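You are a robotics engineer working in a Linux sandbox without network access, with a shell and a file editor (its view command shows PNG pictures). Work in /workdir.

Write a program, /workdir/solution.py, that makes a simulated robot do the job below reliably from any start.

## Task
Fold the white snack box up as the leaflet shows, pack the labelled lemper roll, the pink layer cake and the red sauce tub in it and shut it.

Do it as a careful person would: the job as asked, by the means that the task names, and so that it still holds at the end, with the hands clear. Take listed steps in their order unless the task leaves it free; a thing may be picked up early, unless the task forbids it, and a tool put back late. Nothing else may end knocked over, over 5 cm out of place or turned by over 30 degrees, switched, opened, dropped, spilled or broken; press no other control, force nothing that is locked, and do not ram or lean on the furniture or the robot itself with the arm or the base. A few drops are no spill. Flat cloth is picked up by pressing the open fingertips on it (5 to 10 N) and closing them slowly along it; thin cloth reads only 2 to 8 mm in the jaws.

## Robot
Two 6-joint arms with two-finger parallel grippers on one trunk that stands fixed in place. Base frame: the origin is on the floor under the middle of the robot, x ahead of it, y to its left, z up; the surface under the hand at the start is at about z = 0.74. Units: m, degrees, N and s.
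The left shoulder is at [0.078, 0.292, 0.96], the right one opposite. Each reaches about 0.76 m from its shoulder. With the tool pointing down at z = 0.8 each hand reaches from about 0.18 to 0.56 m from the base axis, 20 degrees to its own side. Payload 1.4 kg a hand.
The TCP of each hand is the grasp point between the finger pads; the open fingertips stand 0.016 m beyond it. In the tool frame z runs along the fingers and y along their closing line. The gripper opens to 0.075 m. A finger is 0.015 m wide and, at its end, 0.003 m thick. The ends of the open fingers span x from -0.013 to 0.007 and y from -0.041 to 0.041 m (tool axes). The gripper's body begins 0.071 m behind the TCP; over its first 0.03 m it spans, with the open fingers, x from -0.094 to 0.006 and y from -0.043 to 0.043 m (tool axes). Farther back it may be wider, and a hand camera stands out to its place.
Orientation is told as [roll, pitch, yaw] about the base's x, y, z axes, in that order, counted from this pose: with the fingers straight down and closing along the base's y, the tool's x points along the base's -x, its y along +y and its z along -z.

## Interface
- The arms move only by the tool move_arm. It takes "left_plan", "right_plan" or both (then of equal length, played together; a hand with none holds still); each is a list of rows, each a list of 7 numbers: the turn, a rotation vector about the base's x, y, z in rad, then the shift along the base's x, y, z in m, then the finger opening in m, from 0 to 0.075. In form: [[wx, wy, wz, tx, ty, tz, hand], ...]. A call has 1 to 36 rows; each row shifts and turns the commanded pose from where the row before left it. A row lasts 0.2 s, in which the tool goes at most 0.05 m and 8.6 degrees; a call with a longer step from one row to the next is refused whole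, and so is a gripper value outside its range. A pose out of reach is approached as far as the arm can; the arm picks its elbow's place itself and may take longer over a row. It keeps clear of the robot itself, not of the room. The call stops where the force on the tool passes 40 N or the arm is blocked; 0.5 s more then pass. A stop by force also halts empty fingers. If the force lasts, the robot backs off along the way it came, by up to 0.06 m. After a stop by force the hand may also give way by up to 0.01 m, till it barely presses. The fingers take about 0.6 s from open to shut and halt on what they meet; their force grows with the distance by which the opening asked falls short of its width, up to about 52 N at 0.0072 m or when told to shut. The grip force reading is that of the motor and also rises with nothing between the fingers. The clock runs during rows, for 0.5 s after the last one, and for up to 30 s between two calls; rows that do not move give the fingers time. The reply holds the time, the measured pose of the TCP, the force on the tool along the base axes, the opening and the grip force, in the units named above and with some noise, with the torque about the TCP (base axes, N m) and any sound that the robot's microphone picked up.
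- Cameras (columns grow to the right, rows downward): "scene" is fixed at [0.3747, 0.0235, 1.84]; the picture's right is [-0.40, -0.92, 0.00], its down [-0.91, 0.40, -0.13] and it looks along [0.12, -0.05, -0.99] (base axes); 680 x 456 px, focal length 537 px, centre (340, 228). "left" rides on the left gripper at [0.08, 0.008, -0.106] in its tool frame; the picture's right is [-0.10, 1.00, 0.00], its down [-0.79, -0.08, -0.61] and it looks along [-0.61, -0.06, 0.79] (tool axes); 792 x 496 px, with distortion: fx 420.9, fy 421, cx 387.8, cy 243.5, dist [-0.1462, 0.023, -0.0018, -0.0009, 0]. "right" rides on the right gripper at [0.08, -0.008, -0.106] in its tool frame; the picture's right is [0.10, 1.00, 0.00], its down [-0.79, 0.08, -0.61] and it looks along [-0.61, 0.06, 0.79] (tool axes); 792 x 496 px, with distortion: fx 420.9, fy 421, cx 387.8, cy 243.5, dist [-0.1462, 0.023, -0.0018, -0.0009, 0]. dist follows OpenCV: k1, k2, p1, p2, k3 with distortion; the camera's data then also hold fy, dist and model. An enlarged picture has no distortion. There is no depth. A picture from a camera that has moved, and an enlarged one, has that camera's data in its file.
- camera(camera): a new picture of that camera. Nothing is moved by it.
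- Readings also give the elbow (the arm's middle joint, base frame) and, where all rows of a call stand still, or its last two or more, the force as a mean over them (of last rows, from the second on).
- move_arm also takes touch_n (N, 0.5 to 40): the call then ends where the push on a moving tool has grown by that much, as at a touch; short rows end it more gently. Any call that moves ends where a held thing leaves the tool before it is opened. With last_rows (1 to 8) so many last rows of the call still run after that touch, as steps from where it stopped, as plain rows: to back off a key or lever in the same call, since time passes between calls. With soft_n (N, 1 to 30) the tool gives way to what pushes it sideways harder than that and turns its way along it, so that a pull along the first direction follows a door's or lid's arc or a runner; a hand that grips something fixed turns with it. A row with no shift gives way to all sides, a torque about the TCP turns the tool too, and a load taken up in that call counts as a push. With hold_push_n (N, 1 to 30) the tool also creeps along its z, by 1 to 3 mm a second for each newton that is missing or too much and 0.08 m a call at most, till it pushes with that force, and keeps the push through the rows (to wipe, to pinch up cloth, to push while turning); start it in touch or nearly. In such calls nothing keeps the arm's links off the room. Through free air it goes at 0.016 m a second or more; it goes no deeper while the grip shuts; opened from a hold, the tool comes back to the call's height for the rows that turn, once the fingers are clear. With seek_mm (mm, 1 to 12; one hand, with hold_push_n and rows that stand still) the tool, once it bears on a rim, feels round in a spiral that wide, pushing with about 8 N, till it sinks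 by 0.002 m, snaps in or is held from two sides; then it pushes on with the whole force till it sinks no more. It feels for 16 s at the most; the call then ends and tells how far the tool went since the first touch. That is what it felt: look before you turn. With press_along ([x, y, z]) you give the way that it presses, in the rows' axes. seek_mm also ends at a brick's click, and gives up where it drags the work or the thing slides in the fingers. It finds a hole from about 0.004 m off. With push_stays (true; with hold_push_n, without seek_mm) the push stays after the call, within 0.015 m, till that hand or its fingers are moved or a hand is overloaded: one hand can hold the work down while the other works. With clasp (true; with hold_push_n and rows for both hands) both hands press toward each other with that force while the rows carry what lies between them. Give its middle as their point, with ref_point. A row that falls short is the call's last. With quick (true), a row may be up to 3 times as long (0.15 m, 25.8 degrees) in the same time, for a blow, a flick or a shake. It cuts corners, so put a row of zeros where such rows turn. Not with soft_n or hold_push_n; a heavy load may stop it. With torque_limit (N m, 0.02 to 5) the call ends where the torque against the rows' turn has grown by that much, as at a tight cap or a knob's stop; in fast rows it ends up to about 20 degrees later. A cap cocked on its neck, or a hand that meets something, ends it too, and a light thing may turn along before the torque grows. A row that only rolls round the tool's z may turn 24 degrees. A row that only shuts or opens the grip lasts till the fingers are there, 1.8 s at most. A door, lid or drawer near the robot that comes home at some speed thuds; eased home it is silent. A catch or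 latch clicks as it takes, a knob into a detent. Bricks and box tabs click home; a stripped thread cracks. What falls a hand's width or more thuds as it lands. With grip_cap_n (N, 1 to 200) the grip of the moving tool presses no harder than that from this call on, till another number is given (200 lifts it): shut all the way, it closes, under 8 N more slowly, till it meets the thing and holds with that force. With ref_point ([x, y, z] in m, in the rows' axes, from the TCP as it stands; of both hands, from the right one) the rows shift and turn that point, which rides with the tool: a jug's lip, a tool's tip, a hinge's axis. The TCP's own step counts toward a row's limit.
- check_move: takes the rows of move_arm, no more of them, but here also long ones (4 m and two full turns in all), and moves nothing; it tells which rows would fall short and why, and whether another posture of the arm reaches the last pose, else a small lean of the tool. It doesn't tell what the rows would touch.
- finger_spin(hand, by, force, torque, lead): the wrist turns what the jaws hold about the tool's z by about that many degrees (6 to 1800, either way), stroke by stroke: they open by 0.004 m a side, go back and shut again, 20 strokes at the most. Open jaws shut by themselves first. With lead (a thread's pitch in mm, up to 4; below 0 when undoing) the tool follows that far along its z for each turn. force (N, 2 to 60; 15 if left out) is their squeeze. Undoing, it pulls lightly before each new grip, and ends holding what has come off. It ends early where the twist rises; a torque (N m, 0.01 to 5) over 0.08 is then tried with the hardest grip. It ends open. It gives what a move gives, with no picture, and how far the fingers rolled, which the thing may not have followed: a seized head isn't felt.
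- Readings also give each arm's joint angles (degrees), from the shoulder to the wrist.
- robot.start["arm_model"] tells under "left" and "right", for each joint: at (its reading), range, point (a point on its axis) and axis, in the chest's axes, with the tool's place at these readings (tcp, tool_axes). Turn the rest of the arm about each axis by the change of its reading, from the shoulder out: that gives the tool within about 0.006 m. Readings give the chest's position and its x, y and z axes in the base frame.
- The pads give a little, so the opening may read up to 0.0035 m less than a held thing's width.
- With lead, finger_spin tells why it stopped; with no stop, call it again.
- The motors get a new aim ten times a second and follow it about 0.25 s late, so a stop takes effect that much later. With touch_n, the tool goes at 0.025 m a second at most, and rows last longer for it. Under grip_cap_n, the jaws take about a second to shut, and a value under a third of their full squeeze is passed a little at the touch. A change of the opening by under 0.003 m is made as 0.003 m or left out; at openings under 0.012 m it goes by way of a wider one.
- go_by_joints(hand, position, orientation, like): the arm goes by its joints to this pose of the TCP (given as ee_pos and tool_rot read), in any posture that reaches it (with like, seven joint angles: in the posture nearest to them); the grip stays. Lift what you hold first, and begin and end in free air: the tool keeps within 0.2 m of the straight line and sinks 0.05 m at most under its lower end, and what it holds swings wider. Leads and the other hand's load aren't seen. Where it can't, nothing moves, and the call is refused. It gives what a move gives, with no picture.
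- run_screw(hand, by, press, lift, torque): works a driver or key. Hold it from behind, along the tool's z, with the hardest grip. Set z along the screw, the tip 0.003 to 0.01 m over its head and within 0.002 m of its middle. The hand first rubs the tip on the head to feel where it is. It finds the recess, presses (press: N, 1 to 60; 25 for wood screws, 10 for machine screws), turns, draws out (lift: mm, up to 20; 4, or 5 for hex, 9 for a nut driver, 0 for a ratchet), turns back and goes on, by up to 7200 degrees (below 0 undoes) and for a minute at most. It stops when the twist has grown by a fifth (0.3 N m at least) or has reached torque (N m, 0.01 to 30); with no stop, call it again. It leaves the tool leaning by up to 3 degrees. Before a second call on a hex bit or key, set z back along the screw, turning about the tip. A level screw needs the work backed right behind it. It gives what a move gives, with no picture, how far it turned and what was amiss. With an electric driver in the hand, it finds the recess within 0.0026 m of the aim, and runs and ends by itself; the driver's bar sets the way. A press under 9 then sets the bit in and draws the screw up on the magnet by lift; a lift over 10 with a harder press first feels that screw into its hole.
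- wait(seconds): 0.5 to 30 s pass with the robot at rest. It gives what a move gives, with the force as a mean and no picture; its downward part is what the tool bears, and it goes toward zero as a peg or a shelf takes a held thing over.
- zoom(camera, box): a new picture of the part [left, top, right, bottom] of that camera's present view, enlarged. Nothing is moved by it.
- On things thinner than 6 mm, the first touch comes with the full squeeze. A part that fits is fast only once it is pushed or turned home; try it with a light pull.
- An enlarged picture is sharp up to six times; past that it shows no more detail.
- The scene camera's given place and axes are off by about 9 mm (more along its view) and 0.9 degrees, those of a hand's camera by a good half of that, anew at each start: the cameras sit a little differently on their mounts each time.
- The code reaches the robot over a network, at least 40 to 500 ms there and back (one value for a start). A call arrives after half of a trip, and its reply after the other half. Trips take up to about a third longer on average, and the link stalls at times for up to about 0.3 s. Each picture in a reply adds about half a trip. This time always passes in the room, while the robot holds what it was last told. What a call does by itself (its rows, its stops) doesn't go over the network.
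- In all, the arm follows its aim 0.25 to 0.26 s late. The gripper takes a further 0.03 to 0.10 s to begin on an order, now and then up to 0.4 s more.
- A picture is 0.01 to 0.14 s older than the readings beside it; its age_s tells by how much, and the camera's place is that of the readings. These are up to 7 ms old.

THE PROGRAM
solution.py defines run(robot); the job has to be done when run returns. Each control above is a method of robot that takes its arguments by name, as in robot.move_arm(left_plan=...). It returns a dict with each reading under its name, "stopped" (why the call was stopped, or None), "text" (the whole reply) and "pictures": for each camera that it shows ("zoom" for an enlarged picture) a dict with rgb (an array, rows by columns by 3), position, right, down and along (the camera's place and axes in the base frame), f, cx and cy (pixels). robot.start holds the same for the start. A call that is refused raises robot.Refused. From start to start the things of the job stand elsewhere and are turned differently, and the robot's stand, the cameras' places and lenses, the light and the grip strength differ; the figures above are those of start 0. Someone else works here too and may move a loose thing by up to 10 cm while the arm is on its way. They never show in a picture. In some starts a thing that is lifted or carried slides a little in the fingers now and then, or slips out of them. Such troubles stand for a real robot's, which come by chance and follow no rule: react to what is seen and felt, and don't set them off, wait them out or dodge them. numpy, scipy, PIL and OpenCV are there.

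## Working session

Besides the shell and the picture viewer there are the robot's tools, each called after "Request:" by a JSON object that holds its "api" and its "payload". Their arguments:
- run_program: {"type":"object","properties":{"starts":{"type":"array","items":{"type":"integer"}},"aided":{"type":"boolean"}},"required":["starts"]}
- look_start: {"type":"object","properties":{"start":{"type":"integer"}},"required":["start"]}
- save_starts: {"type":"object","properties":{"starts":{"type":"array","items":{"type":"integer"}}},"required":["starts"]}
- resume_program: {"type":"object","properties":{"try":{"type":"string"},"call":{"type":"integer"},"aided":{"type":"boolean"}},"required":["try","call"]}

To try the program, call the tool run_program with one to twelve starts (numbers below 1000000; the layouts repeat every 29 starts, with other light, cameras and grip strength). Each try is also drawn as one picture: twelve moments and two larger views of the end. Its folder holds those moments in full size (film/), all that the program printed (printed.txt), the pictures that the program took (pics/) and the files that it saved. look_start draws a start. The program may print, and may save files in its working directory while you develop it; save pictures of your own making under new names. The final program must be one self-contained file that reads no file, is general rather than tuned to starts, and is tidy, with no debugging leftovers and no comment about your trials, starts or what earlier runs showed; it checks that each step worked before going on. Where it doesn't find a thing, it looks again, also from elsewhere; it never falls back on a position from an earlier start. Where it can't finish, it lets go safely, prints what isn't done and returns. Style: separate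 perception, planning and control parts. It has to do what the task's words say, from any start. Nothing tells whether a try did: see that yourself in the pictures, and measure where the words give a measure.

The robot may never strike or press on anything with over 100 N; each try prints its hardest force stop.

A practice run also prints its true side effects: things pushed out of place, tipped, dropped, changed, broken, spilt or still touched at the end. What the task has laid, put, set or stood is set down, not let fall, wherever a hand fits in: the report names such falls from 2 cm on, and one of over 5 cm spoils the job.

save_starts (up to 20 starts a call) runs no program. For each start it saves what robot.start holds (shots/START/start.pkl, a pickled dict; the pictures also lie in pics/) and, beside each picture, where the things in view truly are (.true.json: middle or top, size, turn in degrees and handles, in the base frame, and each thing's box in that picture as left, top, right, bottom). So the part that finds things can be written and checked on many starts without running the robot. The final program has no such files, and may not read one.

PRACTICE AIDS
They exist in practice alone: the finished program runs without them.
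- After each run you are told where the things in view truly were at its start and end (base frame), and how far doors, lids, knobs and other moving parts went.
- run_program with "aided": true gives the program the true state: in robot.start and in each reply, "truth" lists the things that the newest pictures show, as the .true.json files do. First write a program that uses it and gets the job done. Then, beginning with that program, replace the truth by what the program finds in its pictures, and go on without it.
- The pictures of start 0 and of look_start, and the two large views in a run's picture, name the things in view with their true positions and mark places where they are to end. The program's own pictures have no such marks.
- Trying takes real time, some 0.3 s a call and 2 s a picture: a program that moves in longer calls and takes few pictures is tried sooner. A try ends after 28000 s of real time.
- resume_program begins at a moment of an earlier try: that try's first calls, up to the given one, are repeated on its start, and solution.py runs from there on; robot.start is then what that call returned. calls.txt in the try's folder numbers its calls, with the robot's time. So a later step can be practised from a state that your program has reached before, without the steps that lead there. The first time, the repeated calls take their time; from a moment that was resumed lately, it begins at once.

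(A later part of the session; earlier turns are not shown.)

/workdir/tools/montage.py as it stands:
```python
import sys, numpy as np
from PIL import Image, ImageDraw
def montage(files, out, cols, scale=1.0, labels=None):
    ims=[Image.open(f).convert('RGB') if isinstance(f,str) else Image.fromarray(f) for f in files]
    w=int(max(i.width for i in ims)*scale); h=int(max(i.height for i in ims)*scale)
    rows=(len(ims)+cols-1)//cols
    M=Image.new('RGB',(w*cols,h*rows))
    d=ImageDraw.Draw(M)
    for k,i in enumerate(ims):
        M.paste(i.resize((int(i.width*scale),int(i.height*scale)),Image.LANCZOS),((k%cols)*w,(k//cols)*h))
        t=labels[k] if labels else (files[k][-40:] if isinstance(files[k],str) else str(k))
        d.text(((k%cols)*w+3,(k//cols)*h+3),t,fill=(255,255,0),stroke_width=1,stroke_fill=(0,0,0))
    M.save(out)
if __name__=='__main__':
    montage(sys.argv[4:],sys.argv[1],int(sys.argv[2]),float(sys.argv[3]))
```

Request:
{"api": "run_program", "payload": {"starts": [247,248,249,250,251,252,253,254,255,257,258,259]}}

```text
start 247: the program ran to its end; ended at 702 s after 366 calls; force stops 2, the hardest at 40 N; side effects: none; picture: runs/147_start247/film.png
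truly, at the start (base frame, m): white snack box middle [0.445, -0.114, 0.741], turned -71.0 degrees; labelled lemper roll middle [0.416, 0.283, 0.757], turned 18.0 degrees; white snack box inside top [0.449, -0.113, 0.743], turned -71.0 degrees; pink layer cake middle [0.549, 0.203, 0.751], turned 162.0 degrees; red sauce tub middle [0.404, -0.402, 0.753], turned 171.0 degrees; white snack box left inner wall middle [0.38, 0.077, 0.741], turned to 0.0 degrees (shut 90.0, open 0.0); white snack box left wall top middle [0.391, 0.044, 0.741], turned to 0.0 degrees (shut 90.0, open 0.0); white snack box left outer wall middle [0.403, 0.01, 0.741], turned to 0.0 degrees (shut 90.0, open 0.0); white snack box left front ear middle [0.318, -0.028, 0.741], turned to -0.0 degrees (shut 90.0, open 0.0); white snack box front wall middle [0.356, -0.144, 0.741], turned to 0.0 degrees (shut 90.0, open 0.0); white snack box left back ear middle [0.493, 0.032, 0.741], turned to 0.0 degrees (shut 90.0, open 0.0); white snack box right front ear middle [0.397, -0.26, 0.741], turned to -0.0 degrees (shut 90.0, open 0.0); white snack box right outer wall middle [0.487, -0.238, 0.741], turned to 0.0 degrees (shut 90.0, open 0.0); white snack box left lid wing middle [0.586, 0.051, 0.741], turned to 0.0 degrees (shut 90.0, open 0.0); white snack box back wall middle [0.534, -0.084, 0.741], turned to -0.0 degrees (shut 90.0, open 0.0); white snack box right wall top middle [0.499, -0.272, 0.741], turned to 0.0 degrees (shut 90.0, open 0.0)
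truly, at the end (base frame, m): white snack box middle [0.433, 0.011, 0.741], turned -87.0 degrees; white snack box left wall top middle [0.428, 0.106, 0.807], turned to 87.3 degrees (shut 90.0, open 0.0); white snack box left front ear middle [0.394, 0.104, 0.773], turned to 89.5 degrees (shut 90.0, open 0.0); white snack box right front ear middle [0.404, -0.086, 0.773], turned to 89.5 degrees (shut 90.0, open 0.0); white snack box right wall top middle [0.439, -0.084, 0.807], turned to 88.5 degrees (shut 90.0, open 0.0); white snack box left outer wall middle [0.428, 0.109, 0.774], turned to 89.6 degrees (shut 90.0, open 0.0); white snack box right outer wall middle [0.439, -0.087, 0.774], turned to 89.6 degrees (shut 90.0, open 0.0); white snack box left inner wall middle [0.428, 0.102, 0.775], turned to 92.0 degrees (shut 90.0, open 0.0); white snack box left lid wing middle [0.429, 0.098, 0.78], turned to 90.6 degrees (shut 90.0, open 0.0); white snack box right inner wall middle [0.438, -0.08, 0.775], turned to 90.9 degrees (shut 90.0, open 0.0); white snack box right lid wing middle [0.439, -0.076, 0.78], turned to 90.5 degrees (shut 90.0, open 0.0); white snack box front wall middle [0.372, 0.008, 0.774], turned to 89.2 degrees (shut 90.0, open 0.0); white snack box tuck flap middle [0.375, 0.008, 0.773], turned to 88.6 degrees (shut 90.0, open 0.0)
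truly, parts that move: white snack box left inner wall turns from 90 (shut) to 0 (open) degrees: 0 at the start, 0 to 117.4 on the way, 92 at the end; white snack box left wall top turns from 90 (shut) to 0 (open) degrees: 0 at the start, 0 to 90.2 on the way, 87.3 at the end; white snack box left outer wall turns from 90 (shut) to 0 (open) degrees: 0 at the start, 0 to 90.3 on the way, 89.6 at the end; white snack box left front ear turns from 90 (shut) to 0 (open) degrees: -0 at the start, -0 to 91.3 on the way, 89.5 at the end; white snack box front wall turns from 90 (shut) to 0 (open) degrees: 0 at the start, -3.3 to 117.5 on the way, 89.2 at the end; white snack box left back ear turns from 90 (shut) to 0 (open) degrees: 0 at the start, 0 to 118.2 on the way, 89.6 at the end; white snack box right front ear turns from 90 (shut) to 0 (open) degrees: -0 at the start, -0 to 91.7 on the way, 89.5 at the end; white snack box right outer wall turns from 90 (shut) to 0 (open) degrees: 0 at the start, -2 to 90 on the way, 89.6 at the end
The box is folded, packed and shut.

start 248: the program ran to its end; ended at 731 s after 344 calls; force stops 0; side effects: none; picture: runs/147_start248/film.png
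truly, at the start (base frame, m): white snack box middle [0.476, -0.036, 0.741], turned 35.0 degrees; labelled lemper roll middle [0.491, 0.357, 0.757], turned 178.0 degrees; white snack box inside top [0.473, -0.033, 0.743], turned 35.0 degrees; pink layer cake middle [0.54, 0.252, 0.751], turned 40.0 degrees; red sauce tub middle [0.473, -0.343, 0.753], turned -113.0 degrees; white snack box left wall top middle [0.339, -0.131, 0.741], turned to -0.0 degrees (shut 90.0, open 0.0); white snack box left inner wall middle [0.31, -0.152, 0.741], turned to -0.0 degrees (shut 90.0, open 0.0); white snack box left outer wall middle [0.368, -0.111, 0.741], turned to -0.0 degrees (shut 90.0, open 0.0); white snack box left front ear middle [0.428, -0.182, 0.741], turned to -0.0 degrees (shut 90.0, open 0.0); white snack box left back ear middle [0.322, -0.03, 0.741], turned to 0.0 degrees (shut 90.0, open 0.0); white snack box front wall middle [0.529, -0.113, 0.741], turned to 0.0 degrees (shut 90.0, open 0.0); white snack box back wall middle [0.422, 0.041, 0.741], turned to -0.0 degrees (shut 90.0, open 0.0); white snack box left lid wing middle [0.277, 0.054, 0.741], turned to 0.0 degrees (shut 90.0, open 0.0); white snack box lid middle [0.369, 0.117, 0.741], turned to -0.0 degrees (shut 90.0, open 0.0); white snack box right front ear middle [0.629, -0.042, 0.741], turned to -0.0 degrees (shut 90.0, open 0.0); white snack box right outer wall middle [0.583, 0.039, 0.741], turned to 0.0 degrees (shut 90.0, open 0.0)
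truly, at the end (base frame, m): white snack box middle [0.431, -0.005, 0.741], turned -88.0 degrees; white snack box left wall top middle [0.428, 0.091, 0.807], turned to 88.3 degrees (shut 90.0, open 0.0); white snack box left outer wall middle [0.428, 0.094, 0.774], turned to 89.6 degrees (shut 90.0, open 0.0); white snack box right front ear middle [0.4, -0.101, 0.773], turned to 89.5 degrees (shut 90.0, open 0.0); white snack box right wall top middle [0.434, -0.1, 0.807], turned to 88.3 degrees (shut 90.0, open 0.0); white snack box left inner wall middle [0.429, 0.087, 0.775], turned to 91.1 degrees (shut 90.0, open 0.0); white snack box left lid wing middle [0.429, 0.082, 0.78], turned to 91.2 degrees (shut 90.0, open 0.0); white snack box right outer wall middle [0.434, -0.103, 0.774], turned to 89.6 degrees (shut 90.0, open 0.0); white snack box right inner wall middle [0.434, -0.096, 0.775], turned to 91.0 degrees (shut 90.0, open 0.0); white snack box right lid wing middle [0.434, -0.091, 0.78], turned to 91.5 degrees (shut 90.0, open 0.0); white snack box front wall middle [0.369, -0.006, 0.774], turned to 89.2 degrees (shut 90.0, open 0.0); white snack box tuck flap middle [0.372, -0.006, 0.773], turned to 88.6 degrees (shut 90.0, open 0.0)
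truly, parts that move: white snack box left wall top turns from 90 (shut) to 0 (open) degrees: -0 at the start, -0.1 to 91 on the way, 88.3 at the end; white snack box left inner wall turns from 90 (shut) to 0 (open) degrees: -0 at the start, -0 to 110.9 on the way, 91.1 at the end; white snack box left outer wall turns from 90 (shut) to 0 (open) degrees: -0 at the start, -0 to 90.4 on the way, 89.6 at the end; white snack box left front ear turns from 90 (shut) to 0 (open) degrees: -0 at the start, -0 to 92.4 on the way, 89.5 at the end; white snack box left back ear turns from 90 (shut) to 0 (open) degrees: 0 at the start, -0.6 to 113.2 on the way, 89.6 at the end; white snack box front wall turns from 90 (shut) to 0 (open) degrees: 0 at the start, -5.2 to 117.5 on the way, 89.2 at the end; white snack box back wall turns from 90 (shut) to 0 (open) degrees: -0 at the start, -0 to 140.3 on the way, 91.2 at the end; white snack box left lid wing turns from 90 (shut) to 0 (open) degrees: 0 at the start, 0 to 172 on the way, 91.2 at the end
The box is folded, packed and shut.

start 249: the program ran to its end; ended at 806 s after 348 calls; force stops 0; side effects: none; picture: runs/147_start249/film.png
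truly, at the start (base frame, m): white snack box middle [0.577, -0.238, 0.741], turned 130.0 degrees; labelled lemper roll middle [0.681, 0.054, 0.757], turned 83.0 degrees; white snack box inside top [0.574, -0.24, 0.743], turned 130.0 degrees; pink layer cake middle [0.43, 0.071, 0.751], turned -123.0 degrees; red sauce tub middle [0.403, -0.547, 0.753], turned -168.0 degrees; white snack box right lid wing middle [0.362, -0.273, 0.741], turned to 0.0 degrees (shut 90.0, open 0.0); white snack box tuck flap middle [0.366, -0.415, 0.741], turned to -0.0 degrees (shut 90.0, open 0.0); white snack box lid middle [0.434, -0.358, 0.741], turned to -0.0 degrees (shut 90.0, open 0.0); white snack box right back ear middle [0.427, -0.203, 0.741], turned to 0.0 degrees (shut 90.0, open 0.0); white snack box back wall middle [0.505, -0.298, 0.741], turned to -0.0 degrees (shut 90.0, open 0.0); white snack box left lid wing middle [0.505, -0.443, 0.741], turned to 0.0 degrees (shut 90.0, open 0.0); white snack box right outer wall middle [0.493, -0.137, 0.741], turned to 0.0 degrees (shut 90.0, open 0.0); white snack box right wall top middle [0.47, -0.11, 0.741], turned to 0.0 degrees (shut 90.0, open 0.0); white snack box left back ear middle [0.585, -0.391, 0.741], turned to 0.0 degrees (shut 90.0, open 0.0); white snack box right inner wall middle [0.447, -0.083, 0.741], turned to 0.0 degrees (shut 90.0, open 0.0); white snack box left outer wall middle [0.661, -0.338, 0.741], turned to 0.0 degrees (shut 90.0, open 0.0)
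truly, at the end (base frame, m): white snack box middle [0.432, -0.002, 0.741], turned -89.0 degrees; white snack box left wall top middle [0.431, 0.093, 0.807], turned to 88.2 degrees (shut 90.0, open 0.0); white snack box left front ear middle [0.396, 0.093, 0.773], turned to 89.5 degrees (shut 90.0, open 0.0); white snack box left outer wall middle [0.431, 0.097, 0.774], turned to 89.6 degrees (shut 90.0, open 0.0); white snack box right wall top middle [0.433, -0.097, 0.807], turned to 88.2 degrees (shut 90.0, open 0.0); white snack box right front ear middle [0.399, -0.097, 0.773], turned to 89.5 degrees (shut 90.0, open 0.0); white snack box left inner wall middle [0.431, 0.09, 0.775], turned to 91.1 degrees (shut 90.0, open 0.0); white snack box left lid wing middle [0.431, 0.085, 0.78], turned to 91.2 degrees (shut 90.0, open 0.0); white snack box right outer wall middle [0.433, -0.1, 0.774], turned to 89.6 degrees (shut 90.0, open 0.0); white snack box right inner wall middle [0.433, -0.093, 0.775], turned to 91.2 degrees (shut 90.0, open 0.0); white snack box right lid wing middle [0.433, -0.088, 0.78], turned to 91.9 degrees (shut 90.0, open 0.0); white snack box front wall middle [0.37, -0.003, 0.774], turned to 89.2 degrees (shut 90.0, open 0.0); white snack box tuck flap middle [0.373, -0.002, 0.773], turned to 88.6 degrees (shut 90.0, open 0.0); white snack box lid middle [0.432, -0.002, 0.804], turned to 91.0 degrees (shut 90.0, open 0.0)
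truly, parts that move: white snack box right lid wing turns from 90 (shut) to 0 (open) degrees: 0 at the start, 0 to 172 on the way, 91.9 at the end; white snack box tuck flap turns from 90 (shut) to 0 (open) degrees: -0 at the start, -0 to 136.2 on the way, 88.6 at the end; white snack box lid turns from 90 (shut) to 0 (open) degrees: -0 at the start, -4.7 to 91.1 on the way, 91 at the end; white snack box right back ear turns from 90 (shut) to 0 (open) degrees: 0 at the start, -1.5 to 119.5 on the way, 89.5 at the end; white snack box back wall turns from 90 (shut) to 0 (open) degrees: -0 at the start, -0 to 138.8 on the way, 91.2 at the end; white snack box left lid wing turns from 90 (shut) to 0 (open) degrees: 0 at the start, 0 to 172 on the way, 91.2 at the end; white snack box right outer wall turns from 90 (shut) to 0 (open) degrees: 0 at the start, 0 to 90.4 on the way, 89.6 at the end; white snack box right wall top turns from 90 (shut) to 0 (open) degrees: 0 at the start, 0 to 90.6 on the way, 88.2 at the end
Trying again: the layer cake is not where it was.
The box is folded, packed and shut.

start 250: the program ran to its end; ended at 807 s after 372 calls; force stops 1, the hardest at 40 N; side effects: none; picture: runs/147_start250/film.png
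truly, at the start (base frame, m): white snack box middle [0.503, -0.262, 0.741], turned -8.0 degrees; labelled lemper roll middle [0.655, 0.149, 0.757], turned -122.0 degrees; white snack box inside top [0.503, -0.258, 0.743], turned -8.0 degrees; pink layer cake middle [0.425, 0.073, 0.751], turned -149.0 degrees; red sauce tub middle [0.441, -0.605, 0.753], turned -19.0 degrees; white snack box left front ear middle [0.368, -0.336, 0.741], turned to -0.0 degrees (shut 90.0, open 0.0); white snack box left wall top middle [0.337, -0.238, 0.741], turned to 0.0 degrees (shut 90.0, open 0.0); white snack box left inner wall middle [0.302, -0.233, 0.741], turned to 0.0 degrees (shut 90.0, open 0.0); white snack box left outer wall middle [0.373, -0.243, 0.741], turned to 0.0 degrees (shut 90.0, open 0.0); white snack box front wall middle [0.489, -0.354, 0.741], turned to 0.0 degrees (shut 90.0, open 0.0); white snack box left back ear middle [0.394, -0.153, 0.741], turned to 0.0 degrees (shut 90.0, open 0.0); white snack box back wall middle [0.516, -0.168, 0.741], turned to -0.0 degrees (shut 90.0, open 0.0); white snack box left lid wing middle [0.419, -0.061, 0.741], turned to 0.0 degrees (shut 90.0, open 0.0); white snack box right front ear middle [0.611, -0.371, 0.741], turned to -0.0 degrees (shut 90.0, open 0.0); white snack box right outer wall middle [0.632, -0.28, 0.741], turned to 0.0 degrees (shut 90.0, open 0.0); white snack box lid middle [0.529, -0.077, 0.741], turned to -0.0 degrees (shut 90.0, open 0.0)
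truly, at the end (base frame, m): white snack box middle [0.434, 0.002, 0.741], turned -87.0 degrees; white snack box left wall top middle [0.429, 0.097, 0.807], turned to 88.3 degrees (shut 90.0, open 0.0); white snack box right wall top middle [0.438, -0.094, 0.807], turned to 90.1 degrees (shut 90.0, open 0.0); white snack box left outer wall middle [0.429, 0.1, 0.774], turned to 89.6 degrees (shut 90.0, open 0.0); white snack box left inner wall middle [0.429, 0.093, 0.775], turned to 91.1 degrees (shut 90.0, open 0.0); white snack box left lid wing middle [0.43, 0.088, 0.78], turned to 91.8 degrees (shut 90.0, open 0.0); white snack box right outer wall middle [0.439, -0.097, 0.774], turned to 89.6 degrees (shut 90.0, open 0.0); white snack box right inner wall middle [0.438, -0.09, 0.774], turned to 89.3 degrees (shut 90.0, open 0.0); white snack box right lid wing middle [0.438, -0.085, 0.78], turned to 91.3 degrees (shut 90.0, open 0.0); white snack box front wall middle [0.372, -0.002, 0.774], turned to 89.2 degrees (shut 90.0, open 0.0); white snack box tuck flap middle [0.375, -0.001, 0.773], turned to 88.6 degrees (shut 90.0, open 0.0)
truly, parts that move: white snack box left front ear turns from 90 (shut) to 0 (open) degrees: -0 at the start, -0 to 91.4 on the way, 89.5 at the end; white snack box left wall top turns from 90 (shut) to 0 (open) degrees: 0 at the start, 0 to 90.6 on the way, 88.3 at the end; white snack box left inner wall turns from 90 (shut) to 0 (open) degrees: 0 at the start, 0 to 115.8 on the way, 91.1 at the end; white snack box left outer wall turns from 90 (shut) to 0 (open) degrees: 0 at the start, -1.7 to 90.3 on the way, 89.6 at the end; white snack box front wall turns from 90 (shut) to 0 (open) degrees: 0 at the start, -4.6 to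 116.7 on the way, 89.2 at the end; white snack box left back ear turns from 90 (shut) to 0 (open) degrees: 0 at the start, -0.7 to 117.5 on the way, 89.6 at the end; white snack box back wall turns from 90 (shut) to 0 (open) degrees: -0 at the start, -0 to 138.8 on the way, 91.2 at the end; white snack box left lid wing turns from 90 (shut) to 0 (open) degrees: 0 at the start, 0 to 172 on the way, 91.8 at the end
The box is folded, packed and shut.

start 251: the program ran to its end; ended at 720 s after 349 calls; force stops 0; side effects: none; picture: runs/147_start251/film.png
truly, at the start (base frame, m): white snack box middle [0.418, 0.006, 0.741], turned -142.0 degrees; labelled lemper roll middle [0.371, 0.224, 0.757], turned -58.0 degrees; white snack box inside top [0.42, 0.003, 0.743], turned -142.0 degrees; pink layer cake middle [0.586, 0.263, 0.751], turned 23.0 degrees; red sauce tub middle [0.553, -0.323, 0.753], turned 121.0 degrees; white snack box right outer wall middle [0.315, -0.075, 0.741], turned to -0.0 degrees (shut 90.0, open 0.0); white snack box right wall top middle [0.286, -0.097, 0.741], turned to -0.0 degrees (shut 90.0, open 0.0); white snack box right inner wall middle [0.258, -0.118, 0.741], turned to -0.0 degrees (shut 90.0, open 0.0); white snack box right back ear middle [0.378, -0.143, 0.741], turned to 0.0 degrees (shut 90.0, open 0.0); white snack box right front ear middle [0.264, 0.004, 0.741], turned to -0.0 degrees (shut 90.0, open 0.0); white snack box back wall middle [0.476, -0.069, 0.741], turned to -0.0 degrees (shut 90.0, open 0.0); white snack box right lid wing middle [0.445, -0.21, 0.741], turned to 0.0 degrees (shut 90.0, open 0.0); white snack box front wall middle [0.36, 0.08, 0.741], turned to 0.0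 degrees (shut 90.0, open 0.0); white snack box lid middle [0.532, -0.142, 0.741], turned to -0.0 degrees (shut 90.0, open 0.0); white snack box left front ear middle [0.458, 0.154, 0.741], turned to -0.0 degrees (shut 90.0, open 0.0); white snack box left back ear middle [0.572, 0.008, 0.741], turned to 0.0 degrees (shut 90.0, open 0.0)
truly, at the end (base frame, m): white snack box middle [0.437, 0.002, 0.741], turned -88.0 degrees; white snack box left wall top middle [0.433, 0.097, 0.807], turned to 88.9 degrees (shut 90.0, open 0.0); white snack box left front ear middle [0.399, 0.096, 0.773], turned to 89.5 degrees (shut 90.0, open 0.0); white snack box left outer wall middle [0.433, 0.1, 0.774], turned to 89.6 degrees (shut 90.0, open 0.0); white snack box right front ear middle [0.406, -0.095, 0.773], turned to 89.5 degrees (shut 90.0, open 0.0); white snack box right wall top middle [0.44, -0.093, 0.807], turned to 88.6 degrees (shut 90.0, open 0.0); white snack box left inner wall middle [0.433, 0.093, 0.775], turned to 90.4 degrees (shut 90.0, open 0.0); white snack box left lid wing middle [0.434, 0.088, 0.78], turned to 90.9 degrees (shut 90.0, open 0.0); white snack box right outer wall middle [0.441, -0.097, 0.774], turned to 89.6 degrees (shut 90.0, open 0.0); white snack box right inner wall middle [0.44, -0.09, 0.775], turned to 90.7 degrees (shut 90.0, open 0.0); white snack box right lid wing middle [0.441, -0.085, 0.78], turned to 91.2 degrees (shut 90.0, open 0.0); white snack box front wall middle [0.375, -0.001, 0.774], turned to 89.2 degrees (shut 90.0, open 0.0); white snack box tuck flap middle [0.378, 0.0, 0.773], turned to 88.6 degrees (shut 90.0, open 0.0)
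truly, parts that move: white snack box right outer wall turns from 90 (shut) to 0 (open) degrees: -0 at the start, -0 to 90.3 on the way, 89.6 at the end; white snack box right wall top turns from 90 (shut) to 0 (open) degrees: -0 at the start, -0 to 91 on the way, 88.6 at the end; white snack box right inner wall turns from 90 (shut) to 0 (open) degrees: -0 at the start, -0 to 116.1 on the way, 90.7 at the end; white snack box right back ear turns from 90 (shut) to 0 (open) degrees: 0 at the start, -1.5 to 118 on the way, 89.6 at the end; white snack box right front ear turns from 90 (shut) to 0 (open) degrees: -0 at the start, -0 to 91.1 on the way, 89.5 at the end; white snack box back wall turns from 90 (shut) to 0 (open) degrees: -0 at the start, -0 to 138.9 on the way, 91.2 at the end; white snack box right lid wing turns from 90 (shut) to 0 (open) degrees: 0 at the start, 0 to 172 on the way, 91.2 at the end; white snack box front wall turns from 90 (shut) to 0 (open) degrees: 0 at the start, -4.4 to 116.8 on the way, 89.2 at the end
The box is folded, packed and shut.

start 252: the program ran to its end; ended at 708 s after 352 calls; force stops 0; side effects: none; picture: runs/147_start252/film.png
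truly, at the start (base frame, m): white snack box middle [0.429, -0.056, 0.741], turned -113.0 degrees; labelled lemper roll middle [0.552, 0.339, 0.757], turned 153.0 degrees; white snack box inside top [0.433, -0.057, 0.743], turned -113.0 degrees; pink layer cake middle [0.463, 0.274, 0.751], turned 41.0 degrees; red sauce tub middle [0.489, -0.52, 0.753], turned -9.0 degrees; white snack box right front ear middle [0.296, -0.132, 0.741], turned to -0.0 degrees (shut 90.0, open 0.0); white snack box right outer wall middle [0.378, -0.176, 0.741], turned to 0.0 degrees (shut 90.0, open 0.0); white snack box right wall top middle [0.363, -0.209, 0.741], turned to 0.0 degrees (shut 90.0, open 0.0); white snack box front wall middle [0.343, -0.019, 0.741], turned to 0.0 degrees (shut 90.0, open 0.0); white snack box right inner wall middle [0.35, -0.242, 0.741], turned to 0.0 degrees (shut 90.0, open 0.0); white snack box left front ear middle [0.392, 0.093, 0.741], turned to -0.0 degrees (shut 90.0, open 0.0); white snack box right back ear middle [0.466, -0.205, 0.741], turned to 0.0 degrees (shut 90.0, open 0.0); white snack box back wall middle [0.516, -0.093, 0.741], turned to -0.0 degrees (shut 90.0, open 0.0); white snack box left outer wall middle [0.48, 0.065, 0.741], turned to 0.0 degrees (shut 90.0, open 0.0); white snack box left wall top middle [0.494, 0.098, 0.741], turned to 0.0 degrees (shut 90.0, open 0.0); white snack box left inner wall middle [0.508, 0.13, 0.741], turned to 0.0 degrees (shut 90.0, open 0.0)
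truly, at the end (base frame, m): white snack box middle [0.42, 0.003, 0.741], turned -87.0 degrees; white snack box left wall top middle [0.415, 0.098, 0.807], turned to 89.1 degrees (shut 90.0, open 0.0); white snack box left front ear middle [0.381, 0.097, 0.773], turned to 89.5 degrees (shut 90.0, open 0.0); white snack box left outer wall middle [0.415, 0.102, 0.774], turned to 89.6 degrees (shut 90.0, open 0.0); white snack box left inner wall middle [0.415, 0.095, 0.775], turned to 90.3 degrees (shut 90.0, open 0.0); white snack box left lid wing middle [0.416, 0.09, 0.78], turned to 91.0 degrees (shut 90.0, open 0.0); white snack box right front ear middle [0.391, -0.093, 0.773], turned to 89.5 degrees (shut 90.0, open 0.0); white snack box right wall top middle [0.425, -0.092, 0.807], turned to 88.3 degrees (shut 90.0, open 0.0); white snack box right outer wall middle [0.425, -0.095, 0.774], turned to 89.6 degrees (shut 90.0, open 0.0); white snack box right inner wall middle [0.425, -0.088, 0.775], turned to 91.0 degrees (shut 90.0, open 0.0); white snack box right lid wing middle [0.425, -0.083, 0.78], turned to 92.0 degrees (shut 90.0, open 0.0); white snack box front wall middle [0.358, 0.0, 0.774], turned to 89.2 degrees (shut 90.0, open 0.0); white snack box tuck flap middle [0.361, 0.0, 0.773], turned to 88.6 degrees (shut 90.0, open 0.0); white snack box lid middle [0.42, 0.003, 0.804], turned to 91.0 degrees (shut 90.0, open 0.0)
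truly, parts that move: white snack box right front ear turns from 90 (shut) to 0 (open) degrees: -0 at the start, -0 to 91.7 on the way, 89.5 at the end; white snack box right outer wall turns from 90 (shut) to 0 (open) degrees: 0 at the start, 0 to 90.4 on the way, 89.6 at the end; white snack box right wall top turns from 90 (shut) to 0 (open) degrees: 0 at the start, 0 to 91 on the way, 88.3 at the end; white snack box front wall turns from 90 (shut) to 0 (open) degrees: 0 at the start, -4.2 to 117.2 on the way, 89.2 at the end; white snack box right inner wall turns from 90 (shut) to 0 (open) degrees: 0 at the start, 0 to 115.6 on the way, 91 at the end; white snack box left front ear turns from 90 (shut) to 0 (open) degrees: -0 at the start, -0 to 91.5 on the way, 89.5 at the end; white snack box right back ear turns from 90 (shut) to 0 (open) degrees: 0 at the start, -1.3 to 116.7 on the way, 89.5 at the end; white snack box back wall turns from 90 (shut) to 0 (open) degrees: -0 at the start, -0 to 138.9 on the way, 91.2 at the end
The box is folded, packed and shut.

start 253: the program ran to its end; ended at 759 s after 369 calls; force stops 0; side effects: none; picture: runs/147_start253/film.png
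truly, at the start (base frame, m): white snack box middle [0.441, -0.286, 0.741], turned -14.0 degrees; labelled lemper roll middle [0.508, 0.186, 0.757], turned 0.0 degrees; white snack box inside top [0.442, -0.282, 0.743], turned -14.0 degrees; pink layer cake middle [0.301, 0.123, 0.751], turned -131.0 degrees; red sauce tub middle [0.302, -0.483, 0.753], turned 166.0 degrees; white snack box left lid wing middle [0.377, -0.078, 0.741], turned to 0.0 degrees (shut 90.0, open 0.0); white snack box left front ear middle [0.3, -0.347, 0.741], turned to -0.0 degrees (shut 90.0, open 0.0); white snack box left outer wall middle [0.313, -0.255, 0.741], turned to 0.0 degrees (shut 90.0, open 0.0); white snack box left wall top middle [0.278, -0.246, 0.741], turned to 0.0 degrees (shut 90.0, open 0.0); white snack box front wall middle [0.418, -0.377, 0.741], turned to 0.0 degrees (shut 90.0, open 0.0); white snack box left back ear middle [0.344, -0.167, 0.741], turned to 0.0 degrees (shut 90.0, open 0.0); white snack box left inner wall middle [0.244, -0.238, 0.741], turned to 0.0 degrees (shut 90.0, open 0.0); white snack box lid middle [0.485, -0.105, 0.741], turned to -0.0 degrees (shut 90.0, open 0.0); white snack box tuck flap middle [0.506, -0.019, 0.741], turned to -0.0 degrees (shut 90.0, open 0.0); white snack box back wall middle [0.463, -0.194, 0.741], turned to -0.0 degrees (shut 90.0, open 0.0); white snack box right front ear middle [0.538, -0.405, 0.741], turned to -0.0 degrees (shut 90.0, open 0.0)
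truly, at the end (base frame, m): white snack box middle [0.443, 0.0, 0.741], turned -88.0 degrees; white snack box left wall top middle [0.439, 0.095, 0.807], turned to 88.1 degrees (shut 90.0, open 0.0); white snack box left front ear middle [0.405, 0.094, 0.773], turned to 89.5 degrees (shut 90.0, open 0.0); white snack box right front ear middle [0.412, -0.096, 0.773], turned to 89.5 degrees (shut 90.0, open 0.0); white snack box right wall top middle [0.446, -0.095, 0.807], turned to 88.2 degrees (shut 90.0, open 0.0); white snack box left outer wall middle [0.439, 0.099, 0.774], turned to 89.6 degrees (shut 90.0, open 0.0); white snack box left inner wall middle [0.439, 0.092, 0.775], turned to 91.3 degrees (shut 90.0, open 0.0); white snack box right outer wall middle [0.446, -0.098, 0.774], turned to 89.6 degrees (shut 90.0, open 0.0); white snack box left lid wing middle [0.44, 0.087, 0.78], turned to 91.6 degrees (shut 90.0, open 0.0); white snack box right inner wall middle [0.446, -0.091, 0.775], turned to 91.1 degrees (shut 90.0, open 0.0); white snack box right lid wing middle [0.446, -0.086, 0.78], turned to 90.9 degrees (shut 90.0, open 0.0); white snack box front wall middle [0.381, -0.002, 0.774], turned to 89.2 degrees (shut 90.0, open 0.0); white snack box tuck flap middle [0.384, -0.002, 0.773], turned to 88.5 degrees (shut 90.0, open 0.0)
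truly, parts that move: white snack box left lid wing turns from 90 (shut) to 0 (open) degrees: 0 at the start, 0 to 172 on the way, 91.6 at the end; white snack box left front ear turns from 90 (shut) to 0 (open) degrees: -0 at the start, -0 to 91.6 on the way, 89.5 at the end; white snack box left outer wall turns from 90 (shut) to 0 (open) degrees: 0 at the start, 0 to 90.3 on the way, 89.6 at the end; white snack box left wall top turns from 90 (shut) to 0 (open) degrees: 0 at the start, 0 to 90.2 on the way, 88.1 at the end; white snack box front wall turns from 90 (shut) to 0 (open) degrees: 0 at the start, -4.2 to 117 on the way, 89.2 at the end; white snack box left back ear turns from 90 (shut) to 0 (open) degrees: 0 at the start, -0.6 to 117.8 on the way, 89.6 at the end; white snack box left inner wall turns from 90 (shut) to 0 (open) degrees: 0 at the start, 0 to 113.5 on the way, 91.3 at the end; white snack box lid turns from 90 (shut) to 0 (open) degrees: -0 at the start, -4.7 to 91.1 on the way, 91.1 at the end
The box is folded, packed and shut.

start 254: the program ran to its end; ended at 679 s after 341 calls; force stops 0; side effects: none; picture: runs/147_start254/film.png
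truly, at the start (base frame, m): white snack box middle [0.43, -0.215, 0.741], turned 9.0 degrees; labelled lemper roll middle [0.301, 0.141, 0.757], turned 118.0 degrees; white snack box inside top [0.43, -0.211, 0.743], turned 9.0 degrees; pink layer cake middle [0.562, 0.156, 0.751], turned -134.0 degrees; red sauce tub middle [0.539, -0.519, 0.753], turned -57.0 degrees; white snack box left front ear middle [0.323, -0.325, 0.741], turned to -0.0 degrees (shut 90.0, open 0.0); white snack box left lid wing middle [0.293, -0.046, 0.741], turned to 0.0 degrees (shut 90.0, open 0.0); white snack box tuck flap middle [0.39, 0.057, 0.741], turned to -0.0 degrees (shut 90.0, open 0.0); white snack box front wall middle [0.444, -0.308, 0.741], turned to 0.0 degrees (shut 90.0, open 0.0); white snack box left outer wall middle [0.301, -0.235, 0.741], turned to -0.0 degrees (shut 90.0, open 0.0); white snack box left wall top middle [0.265, -0.24, 0.741], turned to 0.0 degrees (shut 90.0, open 0.0); white snack box lid middle [0.403, -0.031, 0.741], turned to -0.0 degrees (shut 90.0, open 0.0); white snack box left inner wall middle [0.231, -0.245, 0.741], turned to 0.0 degrees (shut 90.0, open 0.0); white snack box left back ear middle [0.296, -0.142, 0.741], turned to 0.0 degrees (shut 90.0, open 0.0); white snack box back wall middle [0.417, -0.122, 0.741], turned to -0.0 degrees (shut 90.0, open 0.0); white snack box right front ear middle [0.565, -0.289, 0.741], turned to -0.0 degrees (shut 90.0, open 0.0)
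truly, at the end (base frame, m): white snack box middle [0.426, -0.006, 0.741], turned -89.0 degrees; white snack box left wall top middle [0.425, 0.089, 0.807], turned to 88.2 degrees (shut 90.0, open 0.0); white snack box left front ear middle [0.391, 0.089, 0.773], turned to 89.5 degrees (shut 90.0, open 0.0); white snack box left outer wall middle [0.425, 0.092, 0.774], turned to 89.6 degrees (shut 90.0, open 0.0); white snack box left inner wall middle [0.425, 0.085, 0.775], turned to 91.1 degrees (shut 90.0, open 0.0); white snack box left lid wing middle [0.426, 0.08, 0.78], turned to 91.2 degrees (shut 90.0, open 0.0); white snack box right wall top middle [0.427, -0.101, 0.807], turned to 90.0 degrees (shut 90.0, open 0.0); white snack box right outer wall middle [0.427, -0.105, 0.774], turned to 89.6 degrees (shut 90.0, open 0.0); white snack box right inner wall middle [0.427, -0.097, 0.775], turned to 89.4 degrees (shut 90.0, open 0.0); white snack box right lid wing middle [0.428, -0.093, 0.78], turned to 90.2 degrees (shut 90.0, open 0.0); white snack box front wall middle [0.364, -0.007, 0.774], turned to 89.2 degrees (shut 90.0, open 0.0); white snack box tuck flap middle [0.367, -0.007, 0.773], turned to 88.6 degrees (shut 90.0, open 0.0); white snack box lid middle [0.427, -0.006, 0.804], turned to 91.0 degrees (shut 90.0, open 0.0)
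truly, parts that move: white snack box left front ear turns from 90 (shut) to 0 (open) degrees: -0 at the start, -0 to 91.2 on the way, 89.5 at the end; white snack box left lid wing turns from 90 (shut) to 0 (open) degrees: 0 at the start, 0 to 172 on the way, 91.2 at the end; white snack box tuck flap turns from 90 (shut) to 0 (open) degrees: -0 at the start, -0 to 132 on the way, 88.6 at the end; white snack box front wall turns from 90 (shut) to 0 (open) degrees: 0 at the start, -4.4 to 117.5 on the way, 89.2 at the end; white snack box left outer wall turns from 90 (shut) to 0 (open) degrees: -0 at the start, -0 to 90.4 on the way, 89.6 at the end; white snack box left wall top turns from 90 (shut) to 0 (open) degrees: 0 at the start, 0 to 90.5 on the way, 88.2 at the end; white snack box lid turns from 90 (shut) to 0 (open) degrees: -0 at the start, -4.4 to 91.1 on the way, 91 at the end; white snack box left inner wall turns from 90 (shut) to 0 (open) degrees: 0 at the start, 0 to 111 on the way, 91.1 at the end
Trying again: the layer cake is not where it was.
The box is folded, packed and shut.

start 255: the program ran to its end; ended at 808 s after 377 calls; force stops 0; side effects: none; picture: runs/147_start255/film.png
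truly, at the start (base frame, m): white snack box middle [0.436, -0.026, 0.741], turned -89.0 degrees; labelled lemper roll middle [0.455, 0.276, 0.757], turned 97.0 degrees; white snack box inside top [0.44, -0.026, 0.743], turned -89.0 degrees; pink layer cake middle [0.618, 0.223, 0.751], turned -148.0 degrees; red sauce tub middle [0.487, -0.347, 0.753], turned -147.0 degrees; white snack box right front ear middle [0.346, -0.15, 0.741], turned to -0.0 degrees (shut 90.0, open 0.0); white snack box front wall middle [0.342, -0.027, 0.741], turned to 0.0 degrees (shut 90.0, open 0.0); white snack box left inner wall middle [0.432, 0.177, 0.741], turned to 0.0 degrees (shut 90.0, open 0.0); white snack box left front ear middle [0.341, 0.095, 0.741], turned to -0.0 degrees (shut 90.0, open 0.0); white snack box left wall top middle [0.433, 0.141, 0.741], turned to 0.0 degrees (shut 90.0, open 0.0); white snack box left outer wall middle [0.434, 0.105, 0.741], turned to 0.0 degrees (shut 90.0, open 0.0); white snack box right outer wall middle [0.439, -0.157, 0.741], turned to 0.0 degrees (shut 90.0, open 0.0); white snack box right wall top middle [0.439, -0.192, 0.741], turned to 0.0 degrees (shut 90.0, open 0.0); white snack box right inner wall middle [0.44, -0.228, 0.741], turned to 0.0 degrees (shut 90.0, open 0.0); white snack box left back ear middle [0.526, 0.099, 0.741], turned to 0.0 degrees (shut 90.0, open 0.0); white snack box right back ear middle [0.531, -0.146, 0.741], turned to 0.0 degrees (shut 90.0, open 0.0)
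truly, at the end (base frame, m): white snack box middle [0.428, 0.002, 0.741], turned -88.0 degrees; white snack box left wall top middle [0.425, 0.097, 0.807], turned to 87.5 degrees (shut 90.0, open 0.0); white snack box right wall top middle [0.43, -0.094, 0.807], turned to 89.1 degrees (shut 90.0, open 0.0); white snack box left front ear middle [0.391, 0.096, 0.773], turned to 89.5 degrees (shut 90.0, open 0.0); white snack box right front ear middle [0.396, -0.094, 0.773], turned to 89.5 degrees (shut 90.0, open 0.0); white snack box left outer wall middle [0.425, 0.1, 0.774], turned to 89.6 degrees (shut 90.0, open 0.0); white snack box right outer wall middle [0.43, -0.097, 0.774], turned to 89.6 degrees (shut 90.0, open 0.0); white snack box left inner wall middle [0.425, 0.093, 0.775], turned to 91.9 degrees (shut 90.0, open 0.0); white snack box left lid wing middle [0.426, 0.089, 0.78], turned to 90.3 degrees (shut 90.0, open 0.0); white snack box right inner wall middle [0.43, -0.09, 0.775], turned to 90.2 degrees (shut 90.0, open 0.0); white snack box right lid wing middle [0.431, -0.085, 0.78], turned to 90.3 degrees (shut 90.0, open 0.0); white snack box front wall middle [0.366, 0.0, 0.774], turned to 89.2 degrees (shut 90.0, open 0.0)
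truly, parts that move: white snack box right front ear turns from 90 (shut) to 0 (open) degrees: -0 at the start, -0 to 91.6 on the way, 89.5 at the end; white snack box front wall turns from 90 (shut) to 0 (open) degrees: 0 at the start, -3.9 to 117.5 on the way, 89.2 at the end; white snack box left inner wall turns from 90 (shut) to 0 (open) degrees: 0 at the start, 0 to 117.5 on the way, 91.9 at the end; white snack box left front ear turns from 90 (shut) to 0 (open) degrees: -0 at the start, -0 to 91.4 on the way, 89.5 at the end; white snack box left wall top turns from 90 (shut) to 0 (open) degrees: 0 at the start, 0 to 90.5 on the way, 87.5 at the end; white snack box left outer wall turns from 90 (shut) to 0 (open) degrees: 0 at the start, 0 to 90.4 on the way, 89.6 at the end; white snack box right outer wall turns from 90 (shut) to 0 (open) degrees: 0 at the start, -2 to 90 on the way, 89.6 at the end; white snack box right wall top turns from 90 (shut) to 0 (open) degrees: 0 at the start, 0 to 91.5 on the way, 89.1 at the end
Trying again: stopped in row 5 (left hand): the held thing left the tool; the commanded pose is now the measured one.
The box is folded, packed and shut.

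start 257: the program ran to its end; ended at 714 s after 356 calls; force stops 1, the hardest at 40 N; side effects: none; picture: runs/147_start257/film.png
truly, at the start (base frame, m): white snack box middle [0.46, 0.058, 0.741], turned 179.0 degrees; labelled lemper roll middle [0.486, 0.326, 0.757], turned -65.0 degrees; white snack box inside top [0.46, 0.054, 0.743], turned 179.0 degrees; pink layer cake middle [0.287, 0.323, 0.751], turned 67.0 degrees; red sauce tub middle [0.307, -0.234, 0.753], turned 179.0 degrees; white snack box right back ear middle [0.337, -0.033, 0.741], turned to 0.0 degrees (shut 90.0, open 0.0); white snack box right inner wall middle [0.258, 0.061, 0.741], turned to 0.0 degrees (shut 90.0, open 0.0); white snack box right wall top middle [0.293, 0.06, 0.741], turned to 0.0 degrees (shut 90.0, open 0.0); white snack box right outer wall middle [0.329, 0.06, 0.741], turned to 0.0 degrees (shut 90.0, open 0.0); white snack box right lid wing middle [0.347, -0.128, 0.741], turned to 0.0 degrees (shut 90.0, open 0.0); white snack box back wall middle [0.459, -0.036, 0.741], turned to -0.0 degrees (shut 90.0, open 0.0); white snack box right front ear middle [0.339, 0.152, 0.741], turned to -0.0 degrees (shut 90.0, open 0.0); white snack box lid middle [0.458, -0.128, 0.741], turned to -0.0 degrees (shut 90.0, open 0.0); white snack box front wall middle [0.461, 0.152, 0.741], turned to 0.0 degrees (shut 90.0, open 0.0); white snack box tuck flap middle [0.457, -0.217, 0.741], turned to -0.0 degrees (shut 90.0, open 0.0); white snack box left back ear middle [0.581, -0.036, 0.741], turned to 0.0 degrees (shut 90.0, open 0.0)
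truly, at the end (base frame, m): white snack box middle [0.427, -0.003, 0.741], turned -88.0 degrees; white snack box left wall top middle [0.425, 0.092, 0.807], turned to 86.8 degrees (shut 90.0, open 0.0); white snack box left front ear middle [0.39, 0.091, 0.773], turned to 89.5 degrees (shut 90.0, open 0.0); white snack box left outer wall middle [0.425, 0.096, 0.774], turned to 89.6 degrees (shut 90.0, open 0.0); white snack box right wall top middle [0.43, -0.098, 0.807], turned to 87.8 degrees (shut 90.0, open 0.0); white snack box right front ear middle [0.396, -0.099, 0.773], turned to 89.5 degrees (shut 90.0, open 0.0); white snack box left inner wall middle [0.425, 0.089, 0.775], turned to 92.6 degrees (shut 90.0, open 0.0); white snack box left lid wing middle [0.426, 0.083, 0.78], turned to 91.9 degrees (shut 90.0, open 0.0); white snack box right outer wall middle [0.43, -0.101, 0.774], turned to 89.6 degrees (shut 90.0, open 0.0); white snack box right inner wall middle [0.43, -0.094, 0.775], turned to 91.6 degrees (shut 90.0, open 0.0); white snack box right lid wing middle [0.43, -0.089, 0.78], turned to 91.9 degrees (shut 90.0, open 0.0); white snack box front wall middle [0.365, -0.005, 0.774], turned to 89.2 degrees (shut 90.0, open 0.0); white snack box tuck flap middle [0.368, -0.004, 0.773], turned to 88.6 degrees (shut 90.0, open 0.0); white snack box lid middle [0.428, -0.003, 0.804], turned to 91.0 degrees (shut 90.0, open 0.0)
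truly, parts that move: white snack box right back ear turns from 90 (shut) to 0 (open) degrees: 0 at the start, 0 to 117.1 on the way, 89.5 at the end; white snack box right inner wall turns from 90 (shut) to 0 (open) degrees: 0 at the start, 0 to 115.3 on the way, 91.6 at the end; white snack box right wall top turns from 90 (shut) to 0 (open) degrees: 0 at the start, 0 to 90.2 on the way, 87.8 at the end; white snack box right outer wall turns from 90 (shut) to 0 (open) degrees: 0 at the start, 0 to 90.4 on the way, 89.6 at the end; white snack box right lid wing turns from 90 (shut) to 0 (open) degrees: 0 at the start, 0 to 172 on the way, 91.9 at the end; white snack box back wall turns from 90 (shut) to 0 (open) degrees: -0 at the start, -0 to 138.9 on the way, 91.2 at the end; white snack box right front ear turns from 90 (shut) to 0 (open) degrees: -0 at the start, -0 to 91.6 on the way, 89.5 at the end; white snack box lid turns from 90 (shut) to 0 (open) degrees: -0 at the start, -4.2 to 91.1 on the way, 91 at the end
The box is folded, packed and shut.

start 258: the program ran to its end; ended at 801 s after 366 calls; force stops 0; side effects: none; picture: runs/147_start258/film.png
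truly, at the start (base frame, m): white snack box middle [0.392, -0.144, 0.741], turned -100.0 degrees; labelled lemper roll middle [0.442, 0.226, 0.757], turned 92.0 degrees; white snack box inside top [0.396, -0.144, 0.743], turned -100.0 degrees; pink layer cake middle [0.619, 0.158, 0.751], turned 97.0 degrees; red sauce tub middle [0.482, -0.462, 0.753], turned 95.0 degrees; white snack box left front ear middle [0.321, -0.007, 0.741], turned to -0.0 degrees (shut 90.0, open 0.0); white snack box left inner wall middle [0.426, 0.056, 0.741], turned to 0.0 degrees (shut 90.0, open 0.0); white snack box left wall top middle [0.42, 0.021, 0.741], turned to 0.0 degrees (shut 90.0, open 0.0); white snack box left outer wall middle [0.414, -0.015, 0.741], turned to 0.0 degrees (shut 90.0, open 0.0); white snack box front wall middle [0.299, -0.128, 0.741], turned to 0.0 degrees (shut 90.0, open 0.0); white snack box right front ear middle [0.28, -0.249, 0.741], turned to -0.0 degrees (shut 90.0, open 0.0); white snack box right outer wall middle [0.37, -0.273, 0.741], turned to 0.0 degrees (shut 90.0, open 0.0); white snack box left back ear middle [0.504, -0.039, 0.741], turned to 0.0 degrees (shut 90.0, open 0.0); white snack box right wall top middle [0.364, -0.308, 0.741], turned to 0.0 degrees (shut 90.0, open 0.0); white snack box back wall middle [0.485, -0.16, 0.741], turned to -0.0 degrees (shut 90.0, open 0.0); white snack box right inner wall middle [0.358, -0.343, 0.741], turned to 0.0 degrees (shut 90.0, open 0.0)
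truly, at the end (base frame, m): white snack box middle [0.431, -0.007, 0.741], turned -91.0 degrees; white snack box left wall top middle [0.432, 0.088, 0.807], turned to 87.5 degrees (shut 90.0, open 0.0); white snack box left front ear middle [0.397, 0.088, 0.773], turned to 89.5 degrees (shut 90.0, open 0.0); white snack box right wall top middle [0.429, -0.103, 0.807], turned to 88.0 degrees (shut 90.0, open 0.0); white snack box left outer wall middle [0.432, 0.091, 0.774], turned to 89.6 degrees (shut 90.0, open 0.0); white snack box left inner wall middle [0.432, 0.084, 0.775], turned to 91.9 degrees (shut 90.0, open 0.0); white snack box right outer wall middle [0.429, -0.106, 0.774], turned to 89.6 degrees (shut 90.0, open 0.0); white snack box left lid wing middle [0.432, 0.079, 0.78], turned to 91.4 degrees (shut 90.0, open 0.0); white snack box right inner wall middle [0.429, -0.099, 0.775], turned to 91.4 degrees (shut 90.0, open 0.0); white snack box right lid wing middle [0.43, -0.094, 0.78], turned to 90.9 degrees (shut 90.0, open 0.0); white snack box front wall middle [0.369, -0.007, 0.774], turned to 89.2 degrees (shut 90.0, open 0.0); white snack box tuck flap middle [0.372, -0.007, 0.773], turned to 88.6 degrees (shut 90.0, open 0.0); white snack box lid middle [0.431, -0.007, 0.804], turned to 91.0 degrees (shut 90.0, open 0.0)
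truly, parts that move: white snack box left front ear turns from 90 (shut) to 0 (open) degrees: -0 at the start, -0 to 93.2 on the way, 89.5 at the end; white snack box left inner wall turns from 90 (shut) to 0 (open) degrees: 0 at the start, 0 to 109.9 on the way, 91.9 at the end; white snack box left wall top turns from 90 (shut) to 0 (open) degrees: 0 at the start, -0.1 to 90.5 on the way, 87.5 at the end; white snack box left outer wall turns from 90 (shut) to 0 (open) degrees: 0 at the start, -1.8 to 90 on the way, 89.6 at the end; white snack box front wall turns from 90 (shut) to 0 (open) degrees: 0 at the start, -4.4 to 117.3 on the way, 89.2 at the end; white snack box right front ear turns from 90 (shut) to 0 (open) degrees: -0 at the start, -0 to 93.3 on the way, 89.5 at the end; white snack box right outer wall turns from 90 (shut) to 0 (open) degrees: 0 at the start, 0 to 90.4 on the way, 89.6 at the end; white snack box left back ear turns from 90 (shut) to 0 (open) degrees: 0 at the start, -2.8 to 109.2 on the way, 89.6 at the end
Trying again: the layer cake is not where it was.
The box is folded, packed and shut.

start 259: the program ran to its end; ended at 665 s after 349 calls; force stops 1, the hardest at 40 N; side effects: none; picture: runs/147_start259/film.png
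truly, at the start (base frame, m): white snack box middle [0.463, -0.175, 0.741], turned -132.0 degrees; labelled lemper roll middle [0.467, 0.205, 0.757], turned 39.0 degrees; white snack box inside top [0.465, -0.177, 0.743], turned -132.0 degrees; pink layer cake middle [0.49, 0.307, 0.751], turned 168.0 degrees; red sauce tub middle [0.527, -0.486, 0.753], turned 107.0 degrees; white snack box right front ear middle [0.312, -0.204, 0.741], turned to -0.0 degrees (shut 90.0, open 0.0); white snack box left front ear middle [0.475, -0.022, 0.741], turned to -0.0 degrees (shut 90.0, open 0.0); white snack box front wall middle [0.393, -0.112, 0.741], turned to 0.0 degrees (shut 90.0, open 0.0); white snack box right outer wall middle [0.375, -0.272, 0.741], turned to 0.0 degrees (shut 90.0, open 0.0); white snack box right wall top middle [0.351, -0.299, 0.741], turned to 0.0 degrees (shut 90.0, open 0.0); white snack box right inner wall middle [0.328, -0.325, 0.741], turned to 0.0 degrees (shut 90.0, open 0.0); white snack box right back ear middle [0.45, -0.328, 0.741], turned to 0.0 degrees (shut 90.0, open 0.0); white snack box left outer wall middle [0.55, -0.077, 0.741], turned to 0.0 degrees (shut 90.0, open 0.0); white snack box left wall top middle [0.574, -0.05, 0.741], turned to 0.0 degrees (shut 90.0, open 0.0); white snack box back wall middle [0.533, -0.237, 0.741], turned to -0.0 degrees (shut 90.0, open 0.0); white snack box left inner wall middle [0.597, -0.024, 0.741], turned to 0.0 degrees (shut 90.0, open 0.0)
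truly, at the end (base frame, m): white snack box middle [0.424, 0.01, 0.741], turned -85.0 degrees; white snack box left wall top middle [0.417, 0.105, 0.807], turned to 87.5 degrees (shut 90.0, open 0.0); white snack box left front ear middle [0.382, 0.102, 0.773], turned to 89.5 degrees (shut 90.0, open 0.0); white snack box right wall top middle [0.432, -0.085, 0.807], turned to 88.4 degrees (shut 90.0, open 0.0); white snack box left outer wall middle [0.416, 0.108, 0.774], turned to 89.6 degrees (shut 90.0, open 0.0); white snack box left inner wall middle [0.417, 0.101, 0.775], turned to 91.9 degrees (shut 90.0, open 0.0); white snack box right outer wall middle [0.432, -0.088, 0.774], turned to 89.6 degrees (shut 90.0, open 0.0); white snack box left lid wing middle [0.418, 0.096, 0.78], turned to 91.1 degrees (shut 90.0, open 0.0); white snack box right inner wall middle [0.432, -0.081, 0.775], turned to 90.9 degrees (shut 90.0, open 0.0); white snack box right lid wing middle [0.432, -0.077, 0.78], turned to 89.5 degrees (shut 90.0, open 0.0); white snack box front wall middle [0.362, 0.005, 0.774], turned to 89.2 degrees (shut 90.0, open 0.0); white snack box tuck flap middle [0.365, 0.005, 0.773], turned to 88.6 degrees (shut 90.0, open 0.0)
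truly, parts that move: white snack box right front ear turns from 90 (shut) to 0 (open) degrees: -0 at the start, -0 to 91.5 on the way, 89.5 at the end; white snack box left front ear turns from 90 (shut) to 0 (open) degrees: -0 at the start, -0 to 91.3 on the way, 89.5 at the end; white snack box front wall turns from 90 (shut) to 0 (open) degrees: 0 at the start, -4.8 to 117.4 on the way, 89.2 at the end; white snack box right outer wall turns from 90 (shut) to 0 (open) degrees: 0 at the start, 0 to 90.3 on the way, 89.6 at the end; white snack box right wall top turns from 90 (shut) to 0 (open) degrees: 0 at the start, -0.1 to 90.7 on the way, 88.4 at the end; white snack box right inner wall turns from 90 (shut) to 0 (open) degrees: 0 at the start, 0 to 110.8 on the way, 90.9 at the end; white snack box right back ear turns from 90 (shut) to 0 (open) degrees: 0 at the start, -0.4 to 118.9 on the way, 89.5 at the end; white snack box left outer wall turns from 90 (shut) to 0 (open) degrees: 0 at the start, -1.8 to 90 on the way, 89.6 at the end
Trying again: the lemper roll is not where it was.
The box is folded, packed and shut.
```

```bash
cd /workdir; rm -f view/a.png; python3 tools/ends.py 147; cat tools/ends.py; ls runs/147_start255/pics | wc -l
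```

```text
"""ends.py RUN: for each try the close-up of the packed open box and of the shut box"""
import sys,glob
sys.path.insert(0,'/workdir/tools')
from montage import montage
fs,ls=[],[]
for d in sorted(glob.glob('/workdir/runs/%s_start*'%sys.argv[1])):
    z=sorted(glob.glob(d+'/pics/*_zoom.png'))
    fs+=[z[int(sys.argv[2]) if len(sys.argv)>2 else -7],z[-1]]; ls+=[d.split('start')[1]+' packed',d.split('start')[1]+' end']
montage(fs,'/workdir/view/a.png',6,0.36,ls)
260
```

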